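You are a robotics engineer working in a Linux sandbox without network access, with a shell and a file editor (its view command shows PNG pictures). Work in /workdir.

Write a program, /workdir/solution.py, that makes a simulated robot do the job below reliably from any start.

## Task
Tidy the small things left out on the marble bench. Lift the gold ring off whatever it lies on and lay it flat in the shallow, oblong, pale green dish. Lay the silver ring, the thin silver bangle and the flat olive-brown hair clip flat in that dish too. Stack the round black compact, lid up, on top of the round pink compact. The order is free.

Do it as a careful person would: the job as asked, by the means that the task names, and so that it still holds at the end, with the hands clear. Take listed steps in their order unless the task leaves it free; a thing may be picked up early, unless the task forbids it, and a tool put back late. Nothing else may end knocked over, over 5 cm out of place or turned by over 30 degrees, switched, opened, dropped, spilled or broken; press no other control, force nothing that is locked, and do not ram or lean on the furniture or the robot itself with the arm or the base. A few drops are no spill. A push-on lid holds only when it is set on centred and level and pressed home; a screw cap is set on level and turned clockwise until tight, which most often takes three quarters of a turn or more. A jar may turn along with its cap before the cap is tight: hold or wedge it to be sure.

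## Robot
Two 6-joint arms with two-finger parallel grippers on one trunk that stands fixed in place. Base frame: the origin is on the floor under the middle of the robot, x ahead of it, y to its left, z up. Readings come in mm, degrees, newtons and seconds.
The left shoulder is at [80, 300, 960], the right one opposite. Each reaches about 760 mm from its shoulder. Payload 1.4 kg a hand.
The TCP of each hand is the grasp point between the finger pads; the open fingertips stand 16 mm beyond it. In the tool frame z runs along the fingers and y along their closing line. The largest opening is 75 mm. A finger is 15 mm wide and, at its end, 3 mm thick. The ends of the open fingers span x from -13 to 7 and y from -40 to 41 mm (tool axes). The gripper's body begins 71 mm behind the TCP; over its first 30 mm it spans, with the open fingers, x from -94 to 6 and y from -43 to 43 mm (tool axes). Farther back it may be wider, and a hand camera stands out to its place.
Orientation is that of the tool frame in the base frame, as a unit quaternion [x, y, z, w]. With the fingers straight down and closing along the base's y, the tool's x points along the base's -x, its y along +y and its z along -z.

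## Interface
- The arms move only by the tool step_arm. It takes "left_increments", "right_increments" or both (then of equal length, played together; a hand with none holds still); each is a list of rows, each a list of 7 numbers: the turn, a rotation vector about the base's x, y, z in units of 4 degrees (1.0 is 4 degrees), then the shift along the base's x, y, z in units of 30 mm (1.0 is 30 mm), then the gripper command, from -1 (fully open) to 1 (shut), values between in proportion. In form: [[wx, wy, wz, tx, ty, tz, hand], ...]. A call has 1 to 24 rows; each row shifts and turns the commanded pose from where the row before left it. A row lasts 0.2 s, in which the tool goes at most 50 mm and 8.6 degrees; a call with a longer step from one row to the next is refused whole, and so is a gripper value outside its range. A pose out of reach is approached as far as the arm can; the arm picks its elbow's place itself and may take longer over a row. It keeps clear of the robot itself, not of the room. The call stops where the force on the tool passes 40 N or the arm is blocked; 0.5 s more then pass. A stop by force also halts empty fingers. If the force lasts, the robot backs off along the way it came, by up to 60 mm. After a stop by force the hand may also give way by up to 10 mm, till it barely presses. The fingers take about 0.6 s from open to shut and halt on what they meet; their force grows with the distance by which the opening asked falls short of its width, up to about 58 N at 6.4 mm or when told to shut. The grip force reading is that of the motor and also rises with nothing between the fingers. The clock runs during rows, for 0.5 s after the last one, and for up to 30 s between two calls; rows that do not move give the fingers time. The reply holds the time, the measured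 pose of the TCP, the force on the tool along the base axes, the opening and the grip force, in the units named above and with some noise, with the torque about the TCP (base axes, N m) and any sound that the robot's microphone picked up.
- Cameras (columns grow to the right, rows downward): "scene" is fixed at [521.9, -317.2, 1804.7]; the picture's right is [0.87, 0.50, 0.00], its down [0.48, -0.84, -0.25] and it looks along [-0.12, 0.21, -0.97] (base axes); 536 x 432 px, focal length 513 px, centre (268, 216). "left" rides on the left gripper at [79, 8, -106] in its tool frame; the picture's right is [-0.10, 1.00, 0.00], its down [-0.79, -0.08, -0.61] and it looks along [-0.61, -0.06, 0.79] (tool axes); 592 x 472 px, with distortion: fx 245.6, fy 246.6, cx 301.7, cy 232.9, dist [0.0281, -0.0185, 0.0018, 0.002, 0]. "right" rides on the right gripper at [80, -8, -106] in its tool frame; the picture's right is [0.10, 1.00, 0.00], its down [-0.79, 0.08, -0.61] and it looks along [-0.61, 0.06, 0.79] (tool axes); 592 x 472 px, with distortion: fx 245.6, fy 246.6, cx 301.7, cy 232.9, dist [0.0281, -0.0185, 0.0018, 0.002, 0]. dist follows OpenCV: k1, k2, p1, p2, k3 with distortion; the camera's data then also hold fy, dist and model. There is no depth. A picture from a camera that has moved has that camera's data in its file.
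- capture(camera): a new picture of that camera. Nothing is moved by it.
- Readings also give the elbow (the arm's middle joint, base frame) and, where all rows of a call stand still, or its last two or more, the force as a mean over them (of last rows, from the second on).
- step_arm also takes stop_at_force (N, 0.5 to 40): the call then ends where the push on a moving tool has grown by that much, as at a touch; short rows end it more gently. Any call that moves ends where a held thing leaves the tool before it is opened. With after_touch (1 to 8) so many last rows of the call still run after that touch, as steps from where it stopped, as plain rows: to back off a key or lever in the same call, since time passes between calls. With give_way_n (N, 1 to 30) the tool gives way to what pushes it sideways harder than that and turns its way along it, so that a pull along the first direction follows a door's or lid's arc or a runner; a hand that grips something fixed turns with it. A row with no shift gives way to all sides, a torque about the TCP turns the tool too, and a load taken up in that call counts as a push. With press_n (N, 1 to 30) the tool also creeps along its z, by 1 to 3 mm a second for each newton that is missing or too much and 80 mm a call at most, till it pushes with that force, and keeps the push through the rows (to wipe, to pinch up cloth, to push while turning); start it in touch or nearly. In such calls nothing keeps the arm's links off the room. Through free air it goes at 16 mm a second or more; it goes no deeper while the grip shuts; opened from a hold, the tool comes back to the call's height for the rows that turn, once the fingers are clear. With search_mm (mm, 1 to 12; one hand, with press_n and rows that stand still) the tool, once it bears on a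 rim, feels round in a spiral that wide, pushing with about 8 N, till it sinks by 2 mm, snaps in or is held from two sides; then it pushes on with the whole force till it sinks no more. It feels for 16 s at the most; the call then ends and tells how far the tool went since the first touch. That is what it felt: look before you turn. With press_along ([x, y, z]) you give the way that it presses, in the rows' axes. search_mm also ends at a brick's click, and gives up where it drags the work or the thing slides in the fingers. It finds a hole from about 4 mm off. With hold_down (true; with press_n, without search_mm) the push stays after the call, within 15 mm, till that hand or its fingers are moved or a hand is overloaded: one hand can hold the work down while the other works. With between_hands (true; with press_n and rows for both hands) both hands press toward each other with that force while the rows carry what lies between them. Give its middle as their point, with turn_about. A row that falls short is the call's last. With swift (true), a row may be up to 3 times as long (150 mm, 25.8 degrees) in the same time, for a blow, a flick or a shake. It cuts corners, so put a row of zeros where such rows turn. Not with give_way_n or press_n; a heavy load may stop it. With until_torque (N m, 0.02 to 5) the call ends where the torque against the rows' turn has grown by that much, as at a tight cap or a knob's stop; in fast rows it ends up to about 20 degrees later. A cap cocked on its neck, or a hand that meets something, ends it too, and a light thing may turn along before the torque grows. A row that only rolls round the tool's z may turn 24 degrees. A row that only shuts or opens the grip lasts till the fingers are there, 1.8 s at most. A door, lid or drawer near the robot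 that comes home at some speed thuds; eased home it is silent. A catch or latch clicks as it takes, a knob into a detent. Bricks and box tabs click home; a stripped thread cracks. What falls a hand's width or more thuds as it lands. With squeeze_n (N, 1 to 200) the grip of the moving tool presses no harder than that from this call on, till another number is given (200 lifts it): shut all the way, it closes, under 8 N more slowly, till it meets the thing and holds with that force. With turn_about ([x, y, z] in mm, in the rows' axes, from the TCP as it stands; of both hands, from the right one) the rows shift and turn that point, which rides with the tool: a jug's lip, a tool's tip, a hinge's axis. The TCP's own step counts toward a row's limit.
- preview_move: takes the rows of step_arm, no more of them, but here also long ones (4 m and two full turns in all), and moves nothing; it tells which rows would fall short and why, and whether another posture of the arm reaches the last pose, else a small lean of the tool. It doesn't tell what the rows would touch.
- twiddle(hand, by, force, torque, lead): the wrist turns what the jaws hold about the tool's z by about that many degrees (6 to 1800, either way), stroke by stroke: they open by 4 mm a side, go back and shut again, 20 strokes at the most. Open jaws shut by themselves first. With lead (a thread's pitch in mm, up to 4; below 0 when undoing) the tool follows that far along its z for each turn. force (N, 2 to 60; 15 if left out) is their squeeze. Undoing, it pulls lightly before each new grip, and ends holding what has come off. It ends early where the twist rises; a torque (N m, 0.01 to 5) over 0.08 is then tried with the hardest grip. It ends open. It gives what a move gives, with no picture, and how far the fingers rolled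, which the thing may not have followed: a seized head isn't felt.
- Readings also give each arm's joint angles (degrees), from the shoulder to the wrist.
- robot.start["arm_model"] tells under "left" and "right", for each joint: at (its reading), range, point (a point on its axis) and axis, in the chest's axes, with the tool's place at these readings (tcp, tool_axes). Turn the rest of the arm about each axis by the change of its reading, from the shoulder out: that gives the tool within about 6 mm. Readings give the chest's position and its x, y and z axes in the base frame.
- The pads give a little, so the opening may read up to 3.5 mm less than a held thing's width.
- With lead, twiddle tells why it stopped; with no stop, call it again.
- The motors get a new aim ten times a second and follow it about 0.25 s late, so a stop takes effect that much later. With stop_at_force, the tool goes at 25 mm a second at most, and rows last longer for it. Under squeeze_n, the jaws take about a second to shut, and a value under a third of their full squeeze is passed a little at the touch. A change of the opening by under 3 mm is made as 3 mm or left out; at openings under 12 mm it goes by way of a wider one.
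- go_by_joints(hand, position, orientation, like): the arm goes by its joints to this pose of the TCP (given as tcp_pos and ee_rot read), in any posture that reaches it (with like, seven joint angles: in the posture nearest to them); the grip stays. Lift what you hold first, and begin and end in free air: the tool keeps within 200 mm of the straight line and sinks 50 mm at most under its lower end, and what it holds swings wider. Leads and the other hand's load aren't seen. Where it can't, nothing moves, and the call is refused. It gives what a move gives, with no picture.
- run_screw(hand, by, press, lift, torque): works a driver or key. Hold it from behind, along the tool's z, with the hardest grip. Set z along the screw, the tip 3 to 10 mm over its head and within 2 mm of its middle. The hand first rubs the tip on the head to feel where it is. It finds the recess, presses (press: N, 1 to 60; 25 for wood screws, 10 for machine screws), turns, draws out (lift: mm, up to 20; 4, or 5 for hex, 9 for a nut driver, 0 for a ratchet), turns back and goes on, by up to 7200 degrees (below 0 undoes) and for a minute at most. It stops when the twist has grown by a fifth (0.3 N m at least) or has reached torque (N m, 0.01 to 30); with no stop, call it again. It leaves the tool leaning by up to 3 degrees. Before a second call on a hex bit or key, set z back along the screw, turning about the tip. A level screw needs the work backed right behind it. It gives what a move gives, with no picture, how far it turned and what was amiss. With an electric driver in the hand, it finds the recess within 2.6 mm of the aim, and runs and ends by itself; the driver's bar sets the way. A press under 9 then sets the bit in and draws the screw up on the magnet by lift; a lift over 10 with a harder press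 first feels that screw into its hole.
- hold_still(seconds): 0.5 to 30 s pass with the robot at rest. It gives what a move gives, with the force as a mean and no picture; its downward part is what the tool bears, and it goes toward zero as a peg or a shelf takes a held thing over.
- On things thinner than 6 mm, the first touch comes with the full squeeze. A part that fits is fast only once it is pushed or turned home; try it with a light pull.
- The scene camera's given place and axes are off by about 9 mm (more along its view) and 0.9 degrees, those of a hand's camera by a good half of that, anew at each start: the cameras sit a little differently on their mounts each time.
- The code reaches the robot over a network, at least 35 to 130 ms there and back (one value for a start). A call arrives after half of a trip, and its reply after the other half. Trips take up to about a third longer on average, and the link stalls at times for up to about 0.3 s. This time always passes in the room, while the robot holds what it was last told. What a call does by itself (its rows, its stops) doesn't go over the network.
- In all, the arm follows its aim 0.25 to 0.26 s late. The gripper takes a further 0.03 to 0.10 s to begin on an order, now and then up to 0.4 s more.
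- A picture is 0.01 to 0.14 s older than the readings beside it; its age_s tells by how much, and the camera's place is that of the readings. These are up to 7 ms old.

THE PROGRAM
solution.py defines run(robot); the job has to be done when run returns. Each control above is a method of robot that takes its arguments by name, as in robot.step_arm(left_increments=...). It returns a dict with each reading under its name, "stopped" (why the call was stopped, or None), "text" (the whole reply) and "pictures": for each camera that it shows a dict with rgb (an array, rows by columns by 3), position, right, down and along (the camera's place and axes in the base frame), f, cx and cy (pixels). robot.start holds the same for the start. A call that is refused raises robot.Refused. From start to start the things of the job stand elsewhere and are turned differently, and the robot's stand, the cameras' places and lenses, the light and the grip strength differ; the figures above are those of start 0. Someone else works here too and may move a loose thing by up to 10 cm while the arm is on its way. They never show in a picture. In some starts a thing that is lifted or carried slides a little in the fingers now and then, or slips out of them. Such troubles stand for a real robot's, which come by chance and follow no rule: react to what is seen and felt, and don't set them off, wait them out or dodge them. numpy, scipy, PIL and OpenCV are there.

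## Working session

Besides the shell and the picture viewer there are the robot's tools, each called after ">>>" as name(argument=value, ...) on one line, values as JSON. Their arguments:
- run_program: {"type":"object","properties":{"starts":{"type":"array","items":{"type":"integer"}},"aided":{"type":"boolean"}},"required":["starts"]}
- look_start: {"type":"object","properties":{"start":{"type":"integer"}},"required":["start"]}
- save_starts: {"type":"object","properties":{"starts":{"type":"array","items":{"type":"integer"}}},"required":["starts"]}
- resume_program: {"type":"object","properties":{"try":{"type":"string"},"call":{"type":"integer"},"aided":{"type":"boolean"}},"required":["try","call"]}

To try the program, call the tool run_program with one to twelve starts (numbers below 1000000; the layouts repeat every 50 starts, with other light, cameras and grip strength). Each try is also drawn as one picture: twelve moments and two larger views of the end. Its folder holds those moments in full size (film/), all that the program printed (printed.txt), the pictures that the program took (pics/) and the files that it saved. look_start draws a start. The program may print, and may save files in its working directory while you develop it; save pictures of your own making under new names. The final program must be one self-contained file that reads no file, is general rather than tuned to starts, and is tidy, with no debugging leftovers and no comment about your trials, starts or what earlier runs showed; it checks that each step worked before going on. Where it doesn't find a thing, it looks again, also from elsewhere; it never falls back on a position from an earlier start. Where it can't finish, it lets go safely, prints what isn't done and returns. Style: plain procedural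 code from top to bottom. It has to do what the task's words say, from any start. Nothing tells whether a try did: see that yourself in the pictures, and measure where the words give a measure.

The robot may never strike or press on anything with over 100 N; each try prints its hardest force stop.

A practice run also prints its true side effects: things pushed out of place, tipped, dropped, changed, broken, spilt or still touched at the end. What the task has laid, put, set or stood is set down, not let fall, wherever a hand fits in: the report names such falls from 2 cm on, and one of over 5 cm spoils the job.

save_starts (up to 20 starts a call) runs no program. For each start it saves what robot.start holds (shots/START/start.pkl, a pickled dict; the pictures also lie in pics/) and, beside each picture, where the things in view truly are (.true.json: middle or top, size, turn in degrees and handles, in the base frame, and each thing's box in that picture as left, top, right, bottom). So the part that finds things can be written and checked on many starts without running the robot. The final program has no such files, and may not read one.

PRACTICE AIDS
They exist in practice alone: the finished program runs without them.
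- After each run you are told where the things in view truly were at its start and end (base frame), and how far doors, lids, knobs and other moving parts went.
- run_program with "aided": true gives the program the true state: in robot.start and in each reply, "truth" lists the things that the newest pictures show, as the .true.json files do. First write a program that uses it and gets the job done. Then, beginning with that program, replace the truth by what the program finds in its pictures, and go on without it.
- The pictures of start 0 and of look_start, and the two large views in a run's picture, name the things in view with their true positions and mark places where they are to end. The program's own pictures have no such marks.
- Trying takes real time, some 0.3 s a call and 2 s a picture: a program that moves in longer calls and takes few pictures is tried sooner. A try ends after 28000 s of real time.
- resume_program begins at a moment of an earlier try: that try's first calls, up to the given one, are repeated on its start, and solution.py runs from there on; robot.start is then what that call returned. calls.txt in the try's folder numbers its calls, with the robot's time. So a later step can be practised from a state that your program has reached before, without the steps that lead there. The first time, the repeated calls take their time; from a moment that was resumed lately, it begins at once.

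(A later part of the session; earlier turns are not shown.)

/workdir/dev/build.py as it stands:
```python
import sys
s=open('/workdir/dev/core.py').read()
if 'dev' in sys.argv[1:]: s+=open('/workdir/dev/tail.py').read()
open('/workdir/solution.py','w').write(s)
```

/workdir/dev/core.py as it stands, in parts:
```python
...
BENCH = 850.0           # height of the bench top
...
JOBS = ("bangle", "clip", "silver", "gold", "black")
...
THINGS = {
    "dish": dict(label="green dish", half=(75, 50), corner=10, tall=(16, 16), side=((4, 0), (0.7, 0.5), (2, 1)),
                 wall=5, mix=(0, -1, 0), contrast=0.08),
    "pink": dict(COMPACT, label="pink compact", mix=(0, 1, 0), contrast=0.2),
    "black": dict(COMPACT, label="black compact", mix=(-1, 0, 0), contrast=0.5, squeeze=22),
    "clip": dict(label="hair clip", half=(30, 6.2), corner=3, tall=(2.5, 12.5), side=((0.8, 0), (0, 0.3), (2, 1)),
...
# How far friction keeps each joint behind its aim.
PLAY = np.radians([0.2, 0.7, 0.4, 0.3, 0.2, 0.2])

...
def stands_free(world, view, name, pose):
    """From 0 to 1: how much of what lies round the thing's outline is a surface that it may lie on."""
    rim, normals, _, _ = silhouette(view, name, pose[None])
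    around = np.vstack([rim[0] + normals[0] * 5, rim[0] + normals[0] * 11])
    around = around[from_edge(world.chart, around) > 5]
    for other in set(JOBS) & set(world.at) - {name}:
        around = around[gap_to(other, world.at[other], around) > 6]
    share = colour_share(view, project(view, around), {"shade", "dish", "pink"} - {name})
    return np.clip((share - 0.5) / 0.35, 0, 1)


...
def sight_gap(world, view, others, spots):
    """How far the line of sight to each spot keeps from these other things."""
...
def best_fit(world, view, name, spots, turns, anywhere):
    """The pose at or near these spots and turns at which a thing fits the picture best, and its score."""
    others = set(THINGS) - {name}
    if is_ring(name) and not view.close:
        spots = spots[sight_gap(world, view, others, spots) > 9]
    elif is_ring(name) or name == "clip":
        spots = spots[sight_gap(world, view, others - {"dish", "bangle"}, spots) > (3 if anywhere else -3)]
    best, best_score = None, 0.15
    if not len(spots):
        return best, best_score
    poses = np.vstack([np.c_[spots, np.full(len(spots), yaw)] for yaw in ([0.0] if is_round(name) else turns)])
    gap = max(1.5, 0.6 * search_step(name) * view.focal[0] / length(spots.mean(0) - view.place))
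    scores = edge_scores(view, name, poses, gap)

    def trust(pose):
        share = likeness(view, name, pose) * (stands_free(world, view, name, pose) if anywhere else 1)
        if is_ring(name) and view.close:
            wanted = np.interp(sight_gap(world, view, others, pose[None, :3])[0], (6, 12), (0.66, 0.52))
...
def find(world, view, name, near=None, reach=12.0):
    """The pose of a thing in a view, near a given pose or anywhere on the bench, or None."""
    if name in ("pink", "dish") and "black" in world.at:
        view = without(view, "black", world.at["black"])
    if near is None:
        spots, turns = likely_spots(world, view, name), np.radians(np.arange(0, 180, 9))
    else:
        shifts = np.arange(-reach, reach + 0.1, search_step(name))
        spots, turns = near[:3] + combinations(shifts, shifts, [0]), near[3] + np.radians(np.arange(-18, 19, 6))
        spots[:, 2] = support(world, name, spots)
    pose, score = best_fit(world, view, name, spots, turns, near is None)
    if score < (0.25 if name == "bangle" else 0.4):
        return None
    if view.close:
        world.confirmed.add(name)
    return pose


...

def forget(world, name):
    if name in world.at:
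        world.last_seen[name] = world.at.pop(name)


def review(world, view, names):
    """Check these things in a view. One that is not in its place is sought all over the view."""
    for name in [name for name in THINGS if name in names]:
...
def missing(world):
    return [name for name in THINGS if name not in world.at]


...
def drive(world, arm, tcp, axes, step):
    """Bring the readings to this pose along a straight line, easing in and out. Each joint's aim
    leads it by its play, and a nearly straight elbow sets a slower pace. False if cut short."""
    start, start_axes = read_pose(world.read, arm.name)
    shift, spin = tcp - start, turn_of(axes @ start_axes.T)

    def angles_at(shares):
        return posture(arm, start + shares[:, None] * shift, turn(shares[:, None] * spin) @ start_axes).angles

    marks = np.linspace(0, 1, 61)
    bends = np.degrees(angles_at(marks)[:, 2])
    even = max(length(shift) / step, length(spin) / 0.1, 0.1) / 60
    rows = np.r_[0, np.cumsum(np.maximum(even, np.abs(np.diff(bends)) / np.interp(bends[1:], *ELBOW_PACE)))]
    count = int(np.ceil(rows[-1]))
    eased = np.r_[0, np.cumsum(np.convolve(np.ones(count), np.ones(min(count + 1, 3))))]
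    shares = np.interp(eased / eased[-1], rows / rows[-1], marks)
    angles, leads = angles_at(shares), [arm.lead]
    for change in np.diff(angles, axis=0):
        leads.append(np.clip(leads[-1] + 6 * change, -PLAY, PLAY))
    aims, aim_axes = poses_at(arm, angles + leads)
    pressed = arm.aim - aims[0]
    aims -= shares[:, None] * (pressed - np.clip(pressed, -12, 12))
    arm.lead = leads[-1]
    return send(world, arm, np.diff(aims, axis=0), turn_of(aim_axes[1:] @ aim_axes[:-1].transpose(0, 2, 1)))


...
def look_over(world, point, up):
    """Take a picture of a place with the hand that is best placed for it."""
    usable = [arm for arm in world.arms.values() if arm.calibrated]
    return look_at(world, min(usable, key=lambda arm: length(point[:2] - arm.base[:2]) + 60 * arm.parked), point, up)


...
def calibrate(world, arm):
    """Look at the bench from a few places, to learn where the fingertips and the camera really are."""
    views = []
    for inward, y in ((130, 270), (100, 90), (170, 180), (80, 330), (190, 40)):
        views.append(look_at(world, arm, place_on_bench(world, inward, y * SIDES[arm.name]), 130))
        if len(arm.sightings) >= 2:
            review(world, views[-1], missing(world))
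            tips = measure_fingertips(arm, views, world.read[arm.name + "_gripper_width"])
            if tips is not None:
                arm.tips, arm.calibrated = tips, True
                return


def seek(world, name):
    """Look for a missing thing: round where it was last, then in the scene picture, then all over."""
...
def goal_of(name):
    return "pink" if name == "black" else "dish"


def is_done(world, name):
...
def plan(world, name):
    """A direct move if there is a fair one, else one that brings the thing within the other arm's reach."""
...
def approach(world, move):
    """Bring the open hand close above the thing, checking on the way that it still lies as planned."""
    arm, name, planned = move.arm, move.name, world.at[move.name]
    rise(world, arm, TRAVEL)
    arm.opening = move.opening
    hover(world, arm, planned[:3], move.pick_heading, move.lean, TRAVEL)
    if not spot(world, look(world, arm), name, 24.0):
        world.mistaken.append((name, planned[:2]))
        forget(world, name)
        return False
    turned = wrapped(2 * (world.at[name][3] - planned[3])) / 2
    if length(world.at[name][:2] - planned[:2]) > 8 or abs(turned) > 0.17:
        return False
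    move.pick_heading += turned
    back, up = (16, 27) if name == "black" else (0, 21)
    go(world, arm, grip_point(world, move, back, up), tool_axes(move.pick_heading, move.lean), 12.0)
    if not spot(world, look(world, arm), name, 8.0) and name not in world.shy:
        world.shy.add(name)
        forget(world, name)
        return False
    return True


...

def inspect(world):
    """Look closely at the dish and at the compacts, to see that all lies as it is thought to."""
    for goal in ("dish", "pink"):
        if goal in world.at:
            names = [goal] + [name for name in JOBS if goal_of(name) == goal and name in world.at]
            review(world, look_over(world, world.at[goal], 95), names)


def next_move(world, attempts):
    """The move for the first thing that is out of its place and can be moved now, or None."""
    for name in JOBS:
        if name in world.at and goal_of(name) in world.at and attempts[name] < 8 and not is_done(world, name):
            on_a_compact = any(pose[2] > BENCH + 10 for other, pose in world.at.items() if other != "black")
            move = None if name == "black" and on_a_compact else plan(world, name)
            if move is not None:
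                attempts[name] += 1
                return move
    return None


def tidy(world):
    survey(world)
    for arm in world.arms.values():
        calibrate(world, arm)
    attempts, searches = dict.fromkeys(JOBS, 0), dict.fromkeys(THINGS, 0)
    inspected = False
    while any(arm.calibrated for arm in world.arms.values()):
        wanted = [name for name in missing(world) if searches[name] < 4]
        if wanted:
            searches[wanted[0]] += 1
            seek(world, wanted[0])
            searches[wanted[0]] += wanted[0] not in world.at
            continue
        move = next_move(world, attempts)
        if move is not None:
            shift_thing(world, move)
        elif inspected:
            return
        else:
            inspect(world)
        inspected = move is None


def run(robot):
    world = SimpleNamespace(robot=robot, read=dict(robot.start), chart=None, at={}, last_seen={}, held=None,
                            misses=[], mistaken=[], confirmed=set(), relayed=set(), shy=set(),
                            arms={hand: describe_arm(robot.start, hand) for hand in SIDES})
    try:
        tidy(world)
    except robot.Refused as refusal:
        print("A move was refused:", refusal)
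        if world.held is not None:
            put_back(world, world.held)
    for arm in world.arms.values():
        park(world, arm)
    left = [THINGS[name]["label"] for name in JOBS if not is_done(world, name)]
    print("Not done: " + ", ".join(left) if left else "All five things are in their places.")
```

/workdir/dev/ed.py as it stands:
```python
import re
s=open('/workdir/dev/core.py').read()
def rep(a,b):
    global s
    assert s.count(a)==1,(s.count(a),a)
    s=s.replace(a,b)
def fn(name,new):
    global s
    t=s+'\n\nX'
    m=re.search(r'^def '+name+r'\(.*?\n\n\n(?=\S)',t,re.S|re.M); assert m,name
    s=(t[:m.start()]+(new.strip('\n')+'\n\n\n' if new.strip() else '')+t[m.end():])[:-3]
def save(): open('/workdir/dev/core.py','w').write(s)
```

View /workdir/v/a.png

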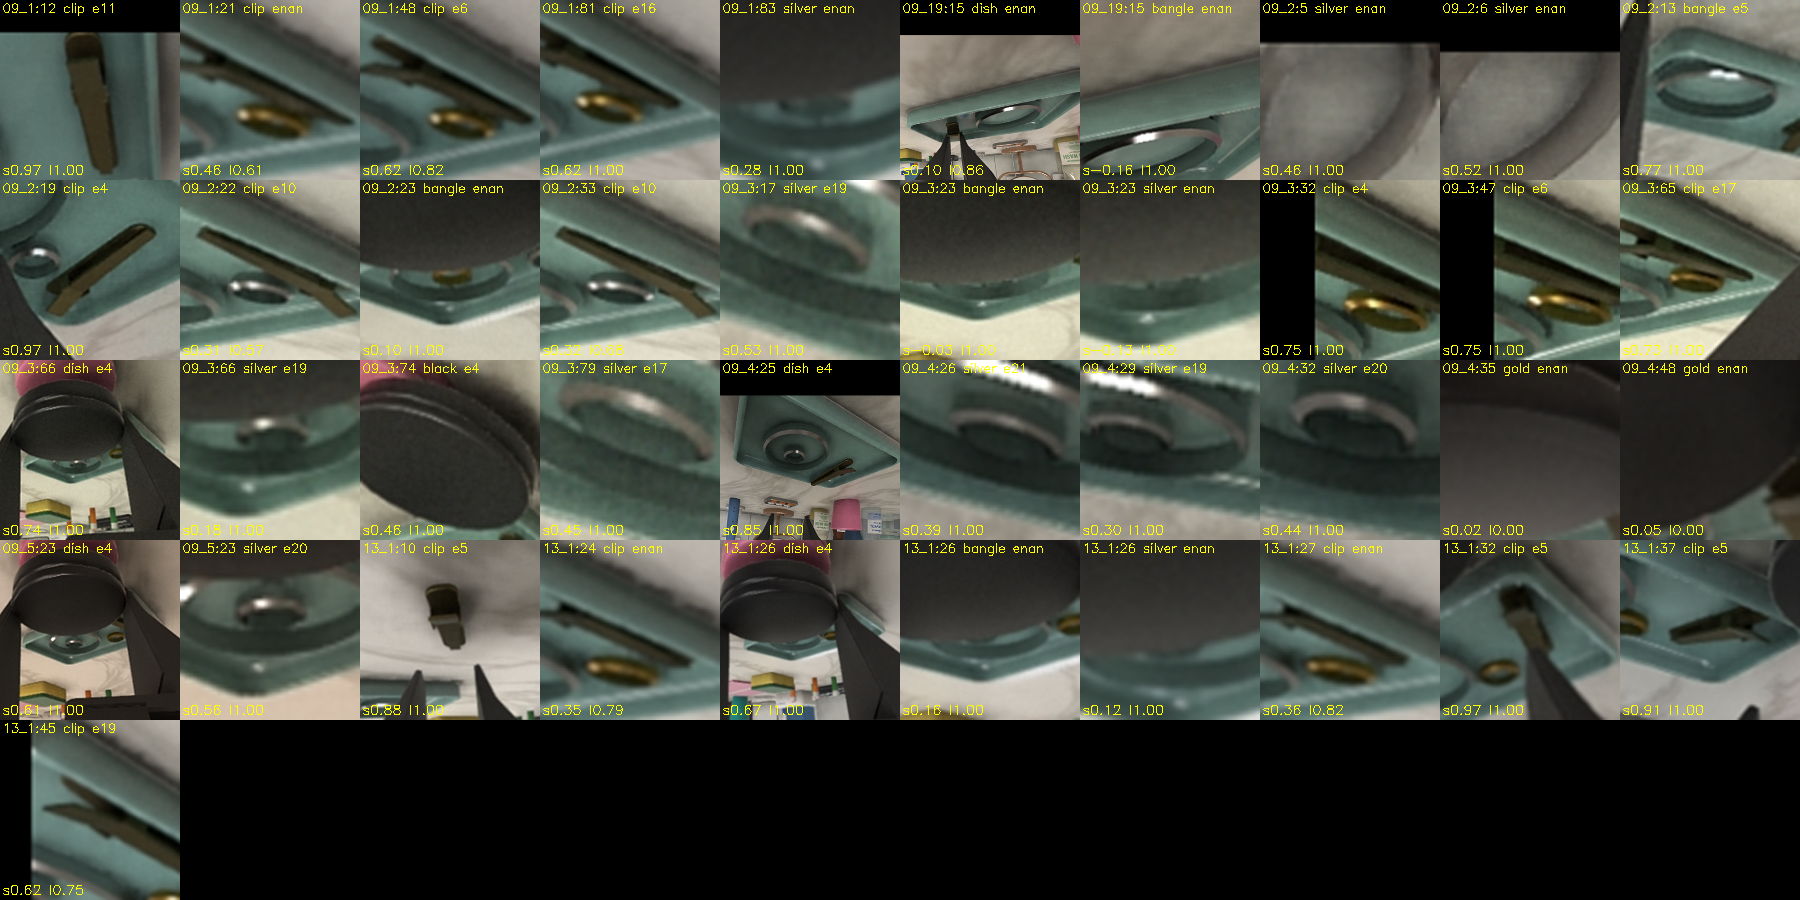

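View /workdir/v/b.png

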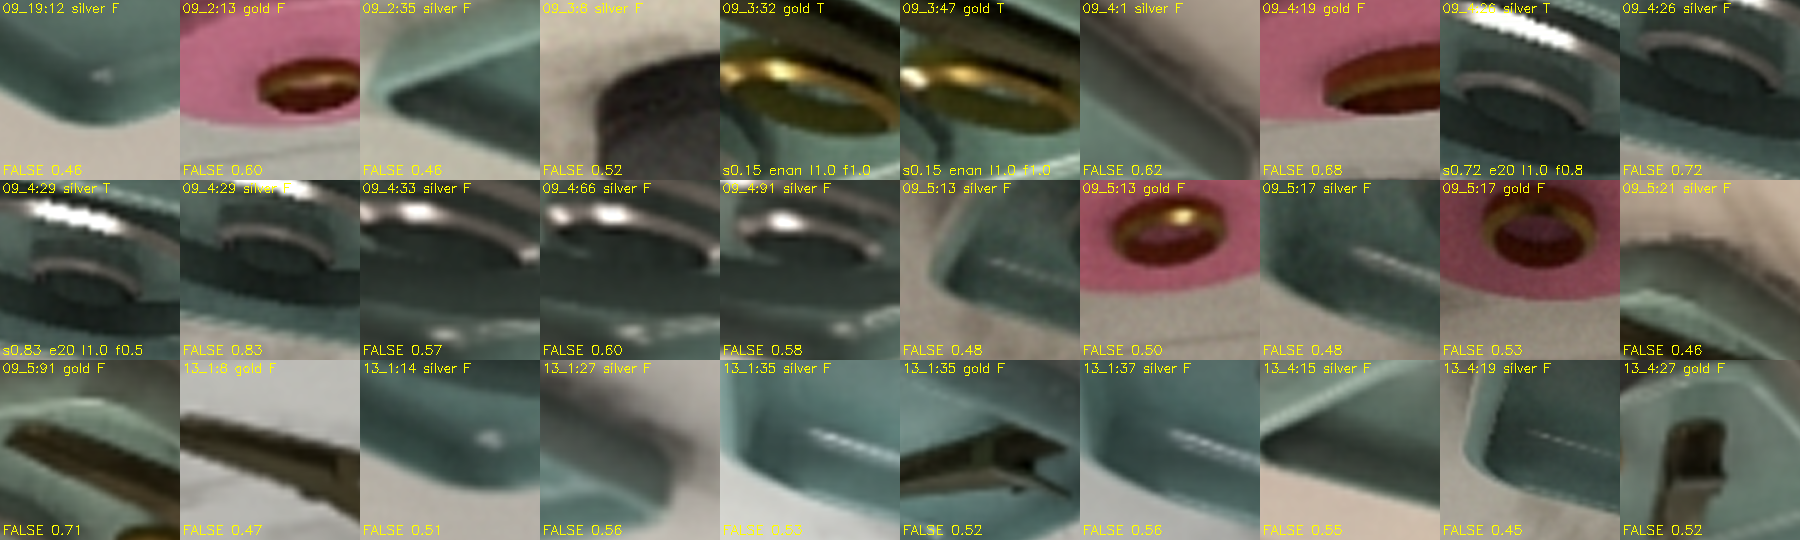

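```bash
cd /workdir; cat > dev/p.py <<'E'
from ed import *
rep('''    if score < (0.25 if name == "bangle" else 0.4):
''','''    if score < (0.25 if name == "bangle" else 0.4) * (1.6 if view.close and near is None else 1):
''')
rep("PLAY = np.radians([0.2, 0.7, 0.4, 0.3, 0.2, 0.2])","PLAY = np.radians([0.15, 0.62, 0.38, 0.3, 0.2, 0.2])")
rep("leads[-1] + 6 * change","leads[-1] + 4 * change")
rep('''            review(world, views[-1], missing(world))
            tips =''','''            review(world, views[-1], THINGS)
            tips =''')
fn('forget','''def forget(world, name):
    """Give up the place of a thing. A place that only the scene picture gave is not believed again."""
    if name in world.at:
        world.last_seen[name] = world.at.pop(name)
        if name not in world.confirmed:
            world.mistaken.append((name, world.last_seen[name][:2]))
''')
rep('''        world.mistaken.append((name, planned[:2]))
''','')
fn('inspect','''def inspect(world):
    """Look closely at the dish, at the compacts and at what is left out, to see that all lies as thought."""
    for name in THINGS:
        if name in world.at and (name not in JOBS or not is_done(world, name)):
            names = [name] + [job for job in JOBS if goal_of(job) == name and is_done(world, job)]
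            review(world, look_over(world, world.at[name], 95), names)
            if name not in world.confirmed:
                forget(world, name)
''')
rep('''searches[name] < 4]
        if wanted:
            searches[wanted[0]] += 1
            seek(world, wanted[0])
            searches[wanted[0]] += wanted[0] not in world.at
            continue''','''searches[name] < 8]
        if wanted:
            seek(world, wanted[0])
            searches[wanted[0]] += 1 if wanted[0] in world.at else 3
            continue''')
rep('''    except robot.Refused as refusal:
        print("A move was refused:", refusal)
''','''    except (robot.Refused, ValueError) as trouble:
        print("The work had to stop:", trouble)
''')
save()
E
cd dev; python3 p.py; cd ..; python3 dev/e4.py dish,pink,black,clip,bangle,gold,silver; python3 dev/build.py dev
```

```text
dish true min/10/50 [0.95 0.98 0.98] false 50/90/max [0.26 0.3  0.31] err [0.7 1.3 3.2] lost 0
pink true min/10/50 [0.69 0.89 0.95] false 50/90/max [0.31 0.63 0.78] err [0.7 1.1 1.5] lost 0
black true min/10/50 [0.51 0.87 0.96] false 50/90/max [0.19 0.42 0.5 ] err [0.4 0.9 1.9] lost 0
clip true min/10/50 [0.74 0.94 0.99] false 50/90/max [0.33 0.42 0.54] err [0.5 1.2 7.8] lost 0
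bangle true min/10/50 [0.15 0.86 0.97] false 50/90/max [0.22 0.45 0.89] err [0.7 1.2 1.4] lost 1
gold true min/10/50 [0.37 0.58 0.72] false 50/90/max [0.15 0.57 0.69] err [0.6 1.4 4.5] lost 0
silver true min/10/50 [0.43 0.49 0.62] false 50/90/max [0.33 0.42 0.51] err [0.6 1.6 4.4] lost 0
```

View /workdir/v/a.png

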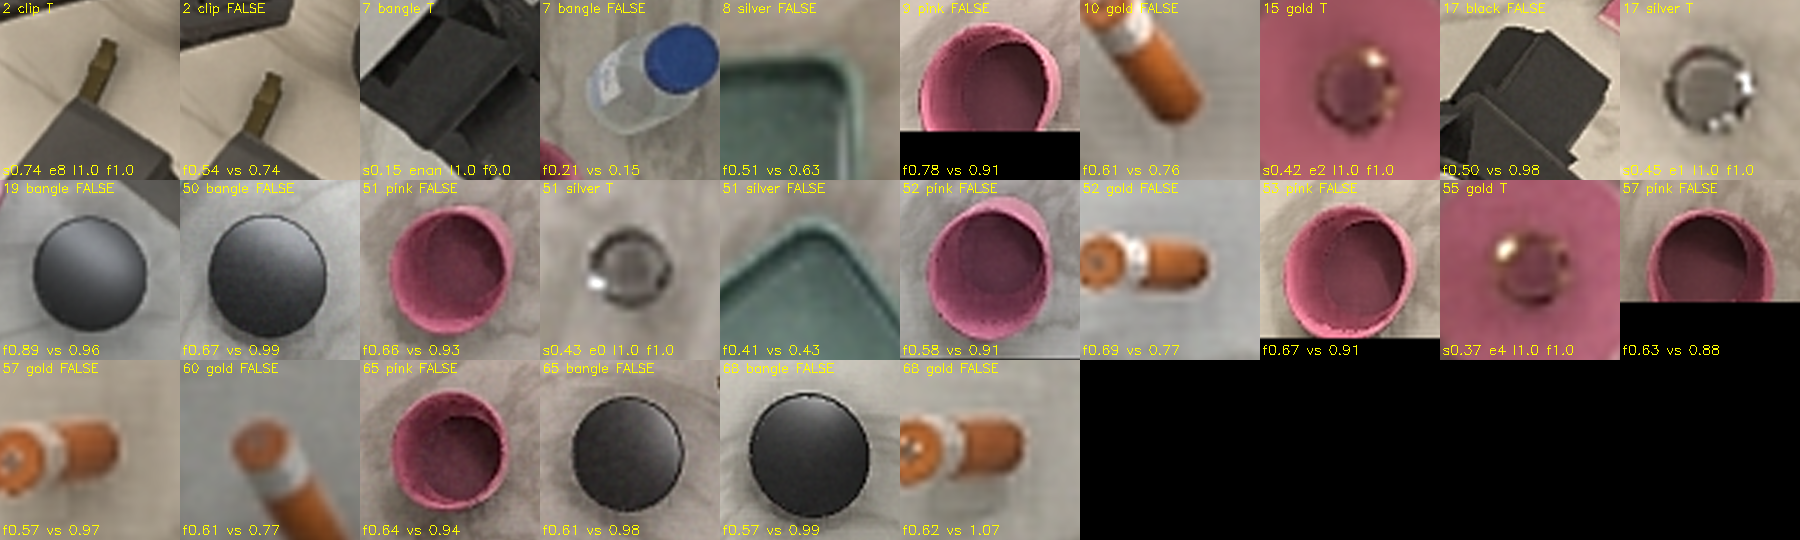

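```bash
cd /workdir; cat > dev/p.py <<'E'
from ed import *
rep('''others - {"dish", "bangle"}, spots) > (3 if anywhere else -3)]
''','''others - {"dish", "bangle"}, spots) > (3 if anywhere else -3)]
    elif name == "bangle":
        spots = spots[sight_gap(world, view, ["black"], spots) > -15]
''')
rep("np.clip((share - 0.5) / 0.35, 0, 1)","np.clip((share - 0.55) / 0.35, 0, 1)")
rep('''            on_a_compact = any(pose[2] > BENCH + 10 for other, pose in world.at.items() if other != "black")
            move = None if name == "black" and on_a_compact else plan(world, name)
''','''            lids_bare = "gold" in world.confirmed and all(
                pose[2] < BENCH + 10 for other, pose in world.at.items() if other != "black")
            move = plan(world, name) if name != "black" or lids_bare else None
''')
save()
E
cd dev; python3 p.py; cd ..; python3 dev/build.py dev
```

```text
(no output)
```

>>> run_program(starts=[0,1,2,3,5,6], aided=true)

```text
start 0: the program ran to its end; ended at 357 s after 218 calls; force stops 0; side effects: none; picture: runs/014_start0/film.png
truly, at the start (base frame, mm): gold ring middle [450.0, -20.0, 871.0], turned -90.0 degrees; jewellery dish top [565.0, -80.0, 854.0], turned -90.0 degrees; silver ring middle [394.0, -155.0, 853.0], turned 171.0 degrees; bangle middle [505.0, -343.0, 854.0], turned -126.0 degrees; hair clip middle [527.0, 191.0, 854.0], turned -160.0 degrees; powder compact middle [567.0, 65.0, 855.0], turned -70.0 degrees; powder compact middle [450.0, -20.0, 855.0], turned -90.0 degrees; compact lid middle [450.0, -20.0, 865.0], turned to -0.0 degrees (shut 0.0, open 115.0); hair clip jaw middle [525.0, 190.0, 857.0], turned to -0.0 degrees (shut 0.0, open 28.0); jewellery dish middle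 [565.0, -80.0, 858.0], turned -90.0 degrees; Sunday lid middle [497.0, 546.0, 876.0], turned to -0.0 degrees (shut 0.0, open 120.0); Saturday lid middle [497.0, 581.0, 876.0], turned to -0.0 degrees (shut 0.0, open 120.0); compact lid middle [567.0, 65.0, 865.0], turned to -0.0 degrees (shut 0.0, open 115.0); Friday lid middle [497.0, 615.0, 876.0], turned to -0.0 degrees (shut 0.0, open 120.0); travel bottle cap middle [710.0, 230.0, 968.0], turned -80.0 degrees; Thursday lid middle [497.0, 650.0, 876.0], turned to -0.0 degrees (shut 0.0, open 120.0)
truly, at the end (base frame, mm): gold ring middle [546.0, -57.0, 857.0], turned -54.0 degrees; jewellery dish top [565.0, -80.0, 854.0], turned -90.0 degrees; silver ring middle [565.0, -105.0, 857.0], turned 167.0 degrees; bangle middle [562.0, -102.0, 858.0], turned -81.0 degrees; hair clip middle [559.0, -37.0, 858.0], turned 165.0 degrees; powder compact middle [454.0, -16.0, 873.0], turned -103.0 degrees; powder compact middle [450.0, -20.0, 855.0], turned -90.0 degrees
truly, parts that move: compact lid turns from 0 (shut) to 115 (open) degrees: -0 at the start, -0 to -0 on the way, -0 at the end; hair clip jaw turns from 0 (shut) to 28 (open) degrees: -0 at the start, -0 to -0 on the way, -0 at the end; Sunday lid turns from 0 (shut) to 120 (open) degrees: -0 at the start, -0 to -0 on the way, -0 at the end; Saturday lid turns from 0 (shut) to 120 (open) degrees: -0 at the start, -0 to -0 on the way, -0 at the end; compact lid turns from 0 (shut) to 115 (open) degrees: -0 at the start, -0 to -0 on the way, -0 at the end; Friday lid turns from 0 (shut) to 120 (open) degrees: -0 at the start, -0 to -0 on the way, -0 at the end; Thursday lid turns from 0 (shut) to 120 (open) degrees: -0 at the start, -0 to -0 on the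 way, -0 at the end; Wednesday lid turns from 0 (shut) to 120 (open) degrees: -0 at the start, -0 to -0 on the way, -0 at the end
All five things are in their places.

start 1: the program ran to its end; ended at 300 s after 190 calls; force stops 0; side effects: none; picture: runs/014_start1/film.png
truly, at the start (base frame, mm): gold ring middle [450.0, -20.0, 871.0], turned -90.0 degrees; jewellery dish top [565.0, -80.0, 854.0], turned -90.0 degrees; silver ring middle [497.0, -194.0, 853.0], turned -50.0 degrees; bangle middle [522.0, -302.0, 854.0], turned -133.0 degrees; hair clip middle [561.0, 102.0, 854.0], turned 117.0 degrees; powder compact middle [533.0, 221.0, 855.0], turned -145.0 degrees; powder compact middle [450.0, -20.0, 855.0], turned -90.0 degrees; compact lid middle [450.0, -20.0, 865.0], turned to -0.0 degrees (shut 0.0, open 115.0); compact lid middle [533.0, 221.0, 865.0], turned to -0.0 degrees (shut 0.0, open 115.0); hair clip jaw middle [560.0, 104.0, 857.0], turned to -0.0 degrees (shut 0.0, open 28.0); jewellery dish middle [565.0, -80.0, 858.0], turned -90.0 degrees
truly, at the end (base frame, mm): gold ring middle [546.0, -59.0, 857.0], turned -54.0 degrees; jewellery dish top [565.0, -80.0, 854.0], turned -90.0 degrees; silver ring middle [559.0, -106.0, 857.0], turned -44.0 degrees; bangle middle [563.0, -104.0, 858.0], turned -94.0 degrees; hair clip middle [559.0, -34.0, 858.0], turned 164.0 degrees; powder compact middle [452.0, -22.0, 873.0], turned -175.0 degrees; powder compact middle [450.0, -19.0, 855.0], turned -90.0 degrees; Sunday lid middle [497.0, 546.0, 876.0], turned to -0.0 degrees (shut 0.0, open 120.0); Saturday lid middle [497.0, 581.0, 876.0], turned to -0.0 degrees (shut 0.0, open 120.0); Friday lid middle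 [497.0, 615.0, 876.0], turned to -0.0 degrees (shut 0.0, open 120.0); Thursday lid middle [497.0, 650.0, 876.0], turned to -0.0 degrees (shut 0.0, open 120.0); weekly pill organiser middle [500.0, 650.0, 862.0], turned -90.0 degrees
truly, parts that move: compact lid turns from 0 (shut) to 115 (open) degrees: -0 at the start, -0 to -0 on the way, -0 at the end; compact lid turns from 0 (shut) to 115 (open) degrees: -0 at the start, -0 to -0 on the way, -0 at the end; hair clip jaw turns from 0 (shut) to 28 (open) degrees: -0 at the start, -0 to -0 on the way, -0 at the end; compact lid turns from 0 (shut) to 115 (open) degrees: -0 at the start, -0 to -0 on the way, -0 at the end; Sunday lid turns from 0 (shut) to 120 (open) degrees: -0 at the start, -0 to -0 on the way, -0 at the end; Saturday lid turns from 0 (shut) to 120 (open) degrees: -0 at the start, -0 to -0 on the way, -0 at the end; Friday lid turns from 0 (shut) to 120 (open) degrees: -0 at the start, -0 to -0 on the way, -0 at the end; Thursday lid turns from 0 (shut) to 120 (open) degrees: -0 at the start, -0 to -0 on the way, -0 at the end
All five things are in their places.

start 2: the program ran to its end; ended at 283 s after 180 calls; force stops 0; side effects: none; picture: runs/014_start2/film.png
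truly, at the start (base frame, mm): gold ring middle [400.0, 30.0, 871.0], turned -90.0 degrees; jewellery dish top [515.0, -30.0, 854.0], turned -90.0 degrees; silver ring middle [346.0, -151.0, 853.0], turned 40.0 degrees; bangle middle [444.0, -179.0, 854.0], turned 110.0 degrees; hair clip middle [406.0, 177.0, 854.0], turned 55.0 degrees; powder compact middle [504.0, 200.0, 855.0], turned 32.0 degrees; powder compact middle [400.0, 30.0, 855.0], turned -90.0 degrees; hair clip jaw middle [408.0, 179.0, 857.0], turned to -0.0 degrees (shut 0.0, open 28.0); compact lid middle [400.0, 30.0, 865.0], turned to -0.0 degrees (shut 0.0, open 115.0); compact lid middle [504.0, 200.0, 865.0], turned to -0.0 degrees (shut 0.0, open 115.0); jewellery dish middle [515.0, -30.0, 858.0], turned -90.0 degrees; mixing cup middle [650.0, 170.0, 885.0], turned -90.0 degrees; travel bottle cap middle [660.0, 280.0, 968.0], turned -80.0 degrees; travel bottle middle [660.0, 280.0, 911.0], turned -80.0 degrees
truly, at the end (base frame, mm): gold ring middle [538.0, -3.0, 857.0], turned -82.0 degrees; jewellery dish top [515.0, -30.0, 854.0], turned -90.0 degrees; silver ring middle [518.0, -58.0, 857.0], turned 41.0 degrees; bangle middle [515.0, -56.0, 858.0], turned 140.0 degrees; hair clip middle [521.0, 18.0, 858.0], turned 3.0 degrees; powder compact middle [399.0, 32.0, 873.0], turned 13.0 degrees; powder compact middle [403.0, 31.0, 855.0], turned -89.0 degrees; Sunday lid middle [447.0, 596.0, 876.0], turned to -0.0 degrees (shut 0.0, open 120.0); weekly pill organiser middle [450.0, 700.0, 862.0], turned -90.0 degrees
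truly, parts that move: hair clip jaw turns from 0 (shut) to 28 (open) degrees: -0 at the start, -0 to -0 on the way, -0 at the end; compact lid turns from 0 (shut) to 115 (open) degrees: -0 at the start, -0 to -0 on the way, -0 at the end; compact lid turns from 0 (shut) to 115 (open) degrees: -0 at the start, -0 to -0 on the way, -0 at the end; Sunday lid turns from 0 (shut) to 120 (open) degrees: -0 at the start, -0 to -0 on the way, -0 at the end; Saturday lid turns from 0 (shut) to 120 (open) degrees: -0 at the start, -0 to -0 on the way, -0 at the end; compact lid turns from 0 (shut) to 115 (open) degrees: -0 at the start, -0 to -0 on the way, -0 at the end; hand wash bottle pump slides from 0 (shut) to 12 (open) mm: -0 at the start, -0 to -0 on the way, -0 at the end; Friday lid turns from 0 (shut) to 120 (open) degrees: -0 at the start, -0 to -0 on the way, -0 at the end
All five things are in their places.

start 3: the program ran to its end; ended at 314 s after 202 calls; force stops 0; side effects: none; picture: runs/014_start3/film.png
truly, at the start (base frame, mm): jewellery dish top [565.0, -30.0, 854.0], turned -90.0 degrees; silver ring middle [465.0, -221.0, 853.0], turned -159.0 degrees; bangle middle [446.0, -138.0, 854.0], turned -149.0 degrees; hair clip middle [466.0, 253.0, 854.0], turned -127.0 degrees; powder compact middle [599.0, 190.0, 855.0], turned -119.0 degrees; powder compact middle [450.0, 30.0, 855.0], turned -90.0 degrees; compact lid middle [450.0, 30.0, 865.0], turned to -0.0 degrees (shut 0.0, open 115.0); hair clip jaw middle [464.0, 251.0, 857.0], turned to -0.0 degrees (shut 0.0, open 28.0); jewellery dish middle [565.0, -30.0, 858.0], turned -90.0 degrees; sponge middle [720.0, -260.0, 866.0]; compact lid middle [599.0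, 190.0, 865.0], turned to -0.0 degrees (shut 0.0, open 115.0); face cloth middle [757.0, -442.0, 853.0], its own corners [[658.0, -338.0, 853.0], [652.0, -536.0, 853.0], [851.0, -542.0, 853.0], [857.0, -345.0, 853.0]], 100% lying open; dental drawer middle [567.0, -615.0, 697.0], slid to 0.0 (shut 0.0, open 336.0); rechargeable battery middle [822.0, -212.0, 875.0], turned 50.0 degrees; mixing cup middle [700.0, 170.0, 885.0], turned -90.0 degrees; travel bottle cap middle [710.0, 280.0, 968.0], turned -80.0 degrees
truly, at the end (base frame, mm): gold ring middle [591.0, -7.0, 857.0], turned -72.0 degrees; jewellery dish top [565.0, -30.0, 854.0], turned -90.0 degrees; silver ring middle [570.0, -48.0, 857.0], turned -145.0 degrees; bangle middle [563.0, -51.0, 858.0], turned -138.0 degrees; hair clip middle [564.0, 15.0, 858.0], turned 180.0 degrees; powder compact middle [453.0, 29.0, 873.0], turned -141.0 degrees; powder compact middle [451.0, 30.0, 855.0], turned -90.0 degrees
truly, parts that move: compact lid turns from 0 (shut) to 115 (open) degrees: -0 at the start, -0 to -0 on the way, -0 at the end; hair clip jaw turns from 0 (shut) to 28 (open) degrees: -0 at the start, -0 to -0 on the way, -0 at the end; compact lid turns from 0 (shut) to 115 (open) degrees: -0 at the start, -0 to -0 on the way, -0 at the end; dental drawer slides from 0 (shut) to 336 (open) mm: 0 at the start, 0 to 0 on the way, 0 at the end; compact lid turns from 0 (shut) to 115 (open) degrees: -0 at the start, -0 to -0 on the way, -0 at the end; Sunday lid turns from 0 (shut) to 120 (open) degrees: -0 at the start, -0 to -0 on the way, -0 at the end; Saturday lid turns from 0 (shut) to 120 (open) degrees: -0 at the start, -0 to -0 on the way, -0 at the end; hand wash bottle pump slides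 from 0 (shut) to 12 (open) mm: -0 at the start, -0 to -0 on the way, -0 at the end
All five things are in their places.

start 5: the program ran to its end; ended at 279 s after 179 calls; force stops 0; side effects: none; picture: runs/014_start5/film.png
truly, at the start (base frame, mm): gold ring middle [450.0, 30.0, 871.0], turned -90.0 degrees; jewellery dish top [565.0, -30.0, 854.0], turned -90.0 degrees; silver ring middle [451.0, -58.0, 853.0], turned -93.0 degrees; bangle middle [523.0, -317.0, 854.0], turned -127.0 degrees; hair clip middle [553.0, 135.0, 854.0], turned 85.0 degrees; powder compact middle [441.0, 248.0, 855.0], turned -67.0 degrees; powder compact middle [450.0, 30.0, 855.0], turned -90.0 degrees; compact lid middle [450.0, 30.0, 865.0], turned to -0.0 degrees (shut 0.0, open 115.0); compact lid middle [441.0, 248.0, 865.0], turned to -0.0 degrees (shut 0.0, open 115.0); hair clip jaw middle [553.0, 138.0, 857.0], turned to -0.0 degrees (shut 0.0, open 28.0); jewellery dish middle [565.0, -30.0, 858.0], turned -90.0 degrees
truly, at the end (base frame, mm): gold ring middle [548.0, 19.0, 857.0], turned -130.0 degrees; jewellery dish top [565.0, -30.0, 854.0], turned -90.0 degrees; silver ring middle [565.0, -57.0, 857.0], turned -99.0 degrees; bangle middle [563.0, -54.0, 858.0], turned -90.0 degrees; hair clip middle [566.0, 1.0, 858.0], turned 30.0 degrees; powder compact middle [452.0, 27.0, 873.0], turned -94.0 degrees; powder compact middle [451.0, 29.0, 855.0], turned -90.0 degrees
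truly, parts that move: compact lid turns from 0 (shut) to 115 (open) degrees: -0 at the start, -0 to -0 on the way, -0 at the end; compact lid turns from 0 (shut) to 115 (open) degrees: -0 at the start, -0 to -0 on the way, -0 at the end; hair clip jaw turns from 0 (shut) to 28 (open) degrees: -0 at the start, -0 to -0 on the way, -0 at the end; Sunday lid turns from 0 (shut) to 120 (open) degrees: -0 at the start, -0 to -0 on the way, -0 at the end; compact lid turns from 0 (shut) to 115 (open) degrees: -0 at the start, -0 to -0 on the way, -0 at the end; hand wash bottle pump slides from 0 (shut) to 12 (open) mm: -0 at the start, -0 to -0 on the way, -0 at the end; Saturday lid turns from 0 (shut) to 120 (open) degrees: -0 at the start, -0 to -0 on the way, -0 at the end; Friday lid turns from 0 (shut) to 120 (open) degrees: -0 at the start, -0 to -0 on the way, -0 at the end
All five things are in their places.

start 6: the program ran to its end; ended at 290 s after 176 calls; force stops 0; side effects: none; picture: runs/014_start6/film.png
truly, at the start (base frame, mm): gold ring middle [450.0, 80.0, 871.0], turned -90.0 degrees; jewellery dish top [565.0, 20.0, 854.0], turned -90.0 degrees; silver ring middle [564.0, -95.0, 853.0], turned -172.0 degrees; bangle middle [504.0, -235.0, 854.0], turned -39.0 degrees; hair clip middle [502.0, 300.0, 854.0], turned 2.0 degrees; powder compact middle [571.0, 227.0, 855.0], turned -100.0 degrees; powder compact middle [450.0, 80.0, 855.0], turned -90.0 degrees; compact lid middle [450.0, 80.0, 865.0], turned to -0.0 degrees (shut 0.0, open 115.0); sponge middle [720.0, -210.0, 866.0]; hair clip jaw middle [505.0, 300.0, 857.0], turned to -0.0 degrees (shut 0.0, open 28.0); jewellery dish middle [565.0, 20.0,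 858.0], turned -90.0 degrees; dental drawer middle [567.0, -565.0, 697.0], slid to 0.0 (shut 0.0, open 336.0); face cloth middle [757.0, -392.0, 853.0], its own corners [[658.0, -288.0, 853.0], [652.0, -486.0, 853.0], [851.0, -492.0, 853.0], [857.0, -295.0, 853.0]], 100% lying open; compact lid middle [571.0, 227.0, 865.0], turned to -0.0 degrees (shut 0.0, open 115.0); rechargeable battery middle [822.0, -162.0, 875.0], turned 50.0 degrees
truly, at the end (base frame, mm): gold ring middle [544.0, 37.0, 857.0], turned -71.0 degrees; jewellery dish top [565.0, 20.0, 854.0], turned -90.0 degrees; silver ring middle [574.0, -6.0, 857.0], turned -164.0 degrees; bangle middle [570.0, -9.0, 858.0], turned 6.0 degrees; hair clip middle [567.0, 66.0, 858.0], turned -7.0 degrees; powder compact middle [452.0, 78.0, 873.0], turned -121.0 degrees; powder compact middle [451.0, 80.0, 855.0], turned -90.0 degrees
truly, parts that move: compact lid turns from 0 (shut) to 115 (open) degrees: -0 at the start, -0 to -0 on the way, -0 at the end; hair clip jaw turns from 0 (shut) to 28 (open) degrees: -0 at the start, -0 to -0 on the way, -0 at the end; dental drawer slides from 0 (shut) to 336 (open) mm: 0 at the start, 0 to 0 on the way, 0 at the end; compact lid turns from 0 (shut) to 115 (open) degrees: -0 at the start, -0 to -0 on the way, -0 at the end; Sunday lid turns from 0 (shut) to 120 (open) degrees: -0 at the start, -0 to -0 on the way, -0 at the end; compact lid turns from 0 (shut) to 115 (open) degrees: -0 at the start, -0 to -0 on the way, -0 at the end; hand wash bottle pump slides from 0 (shut) to 12 (open) mm: -0 at the start, -0 to -0 on the way, -0 at the end; Saturday lid turns from 0 (shut) to 120 (open) degrees: -0 at the start, -0 to -0 on the way, -0 at the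 end
All five things are in their places.
```

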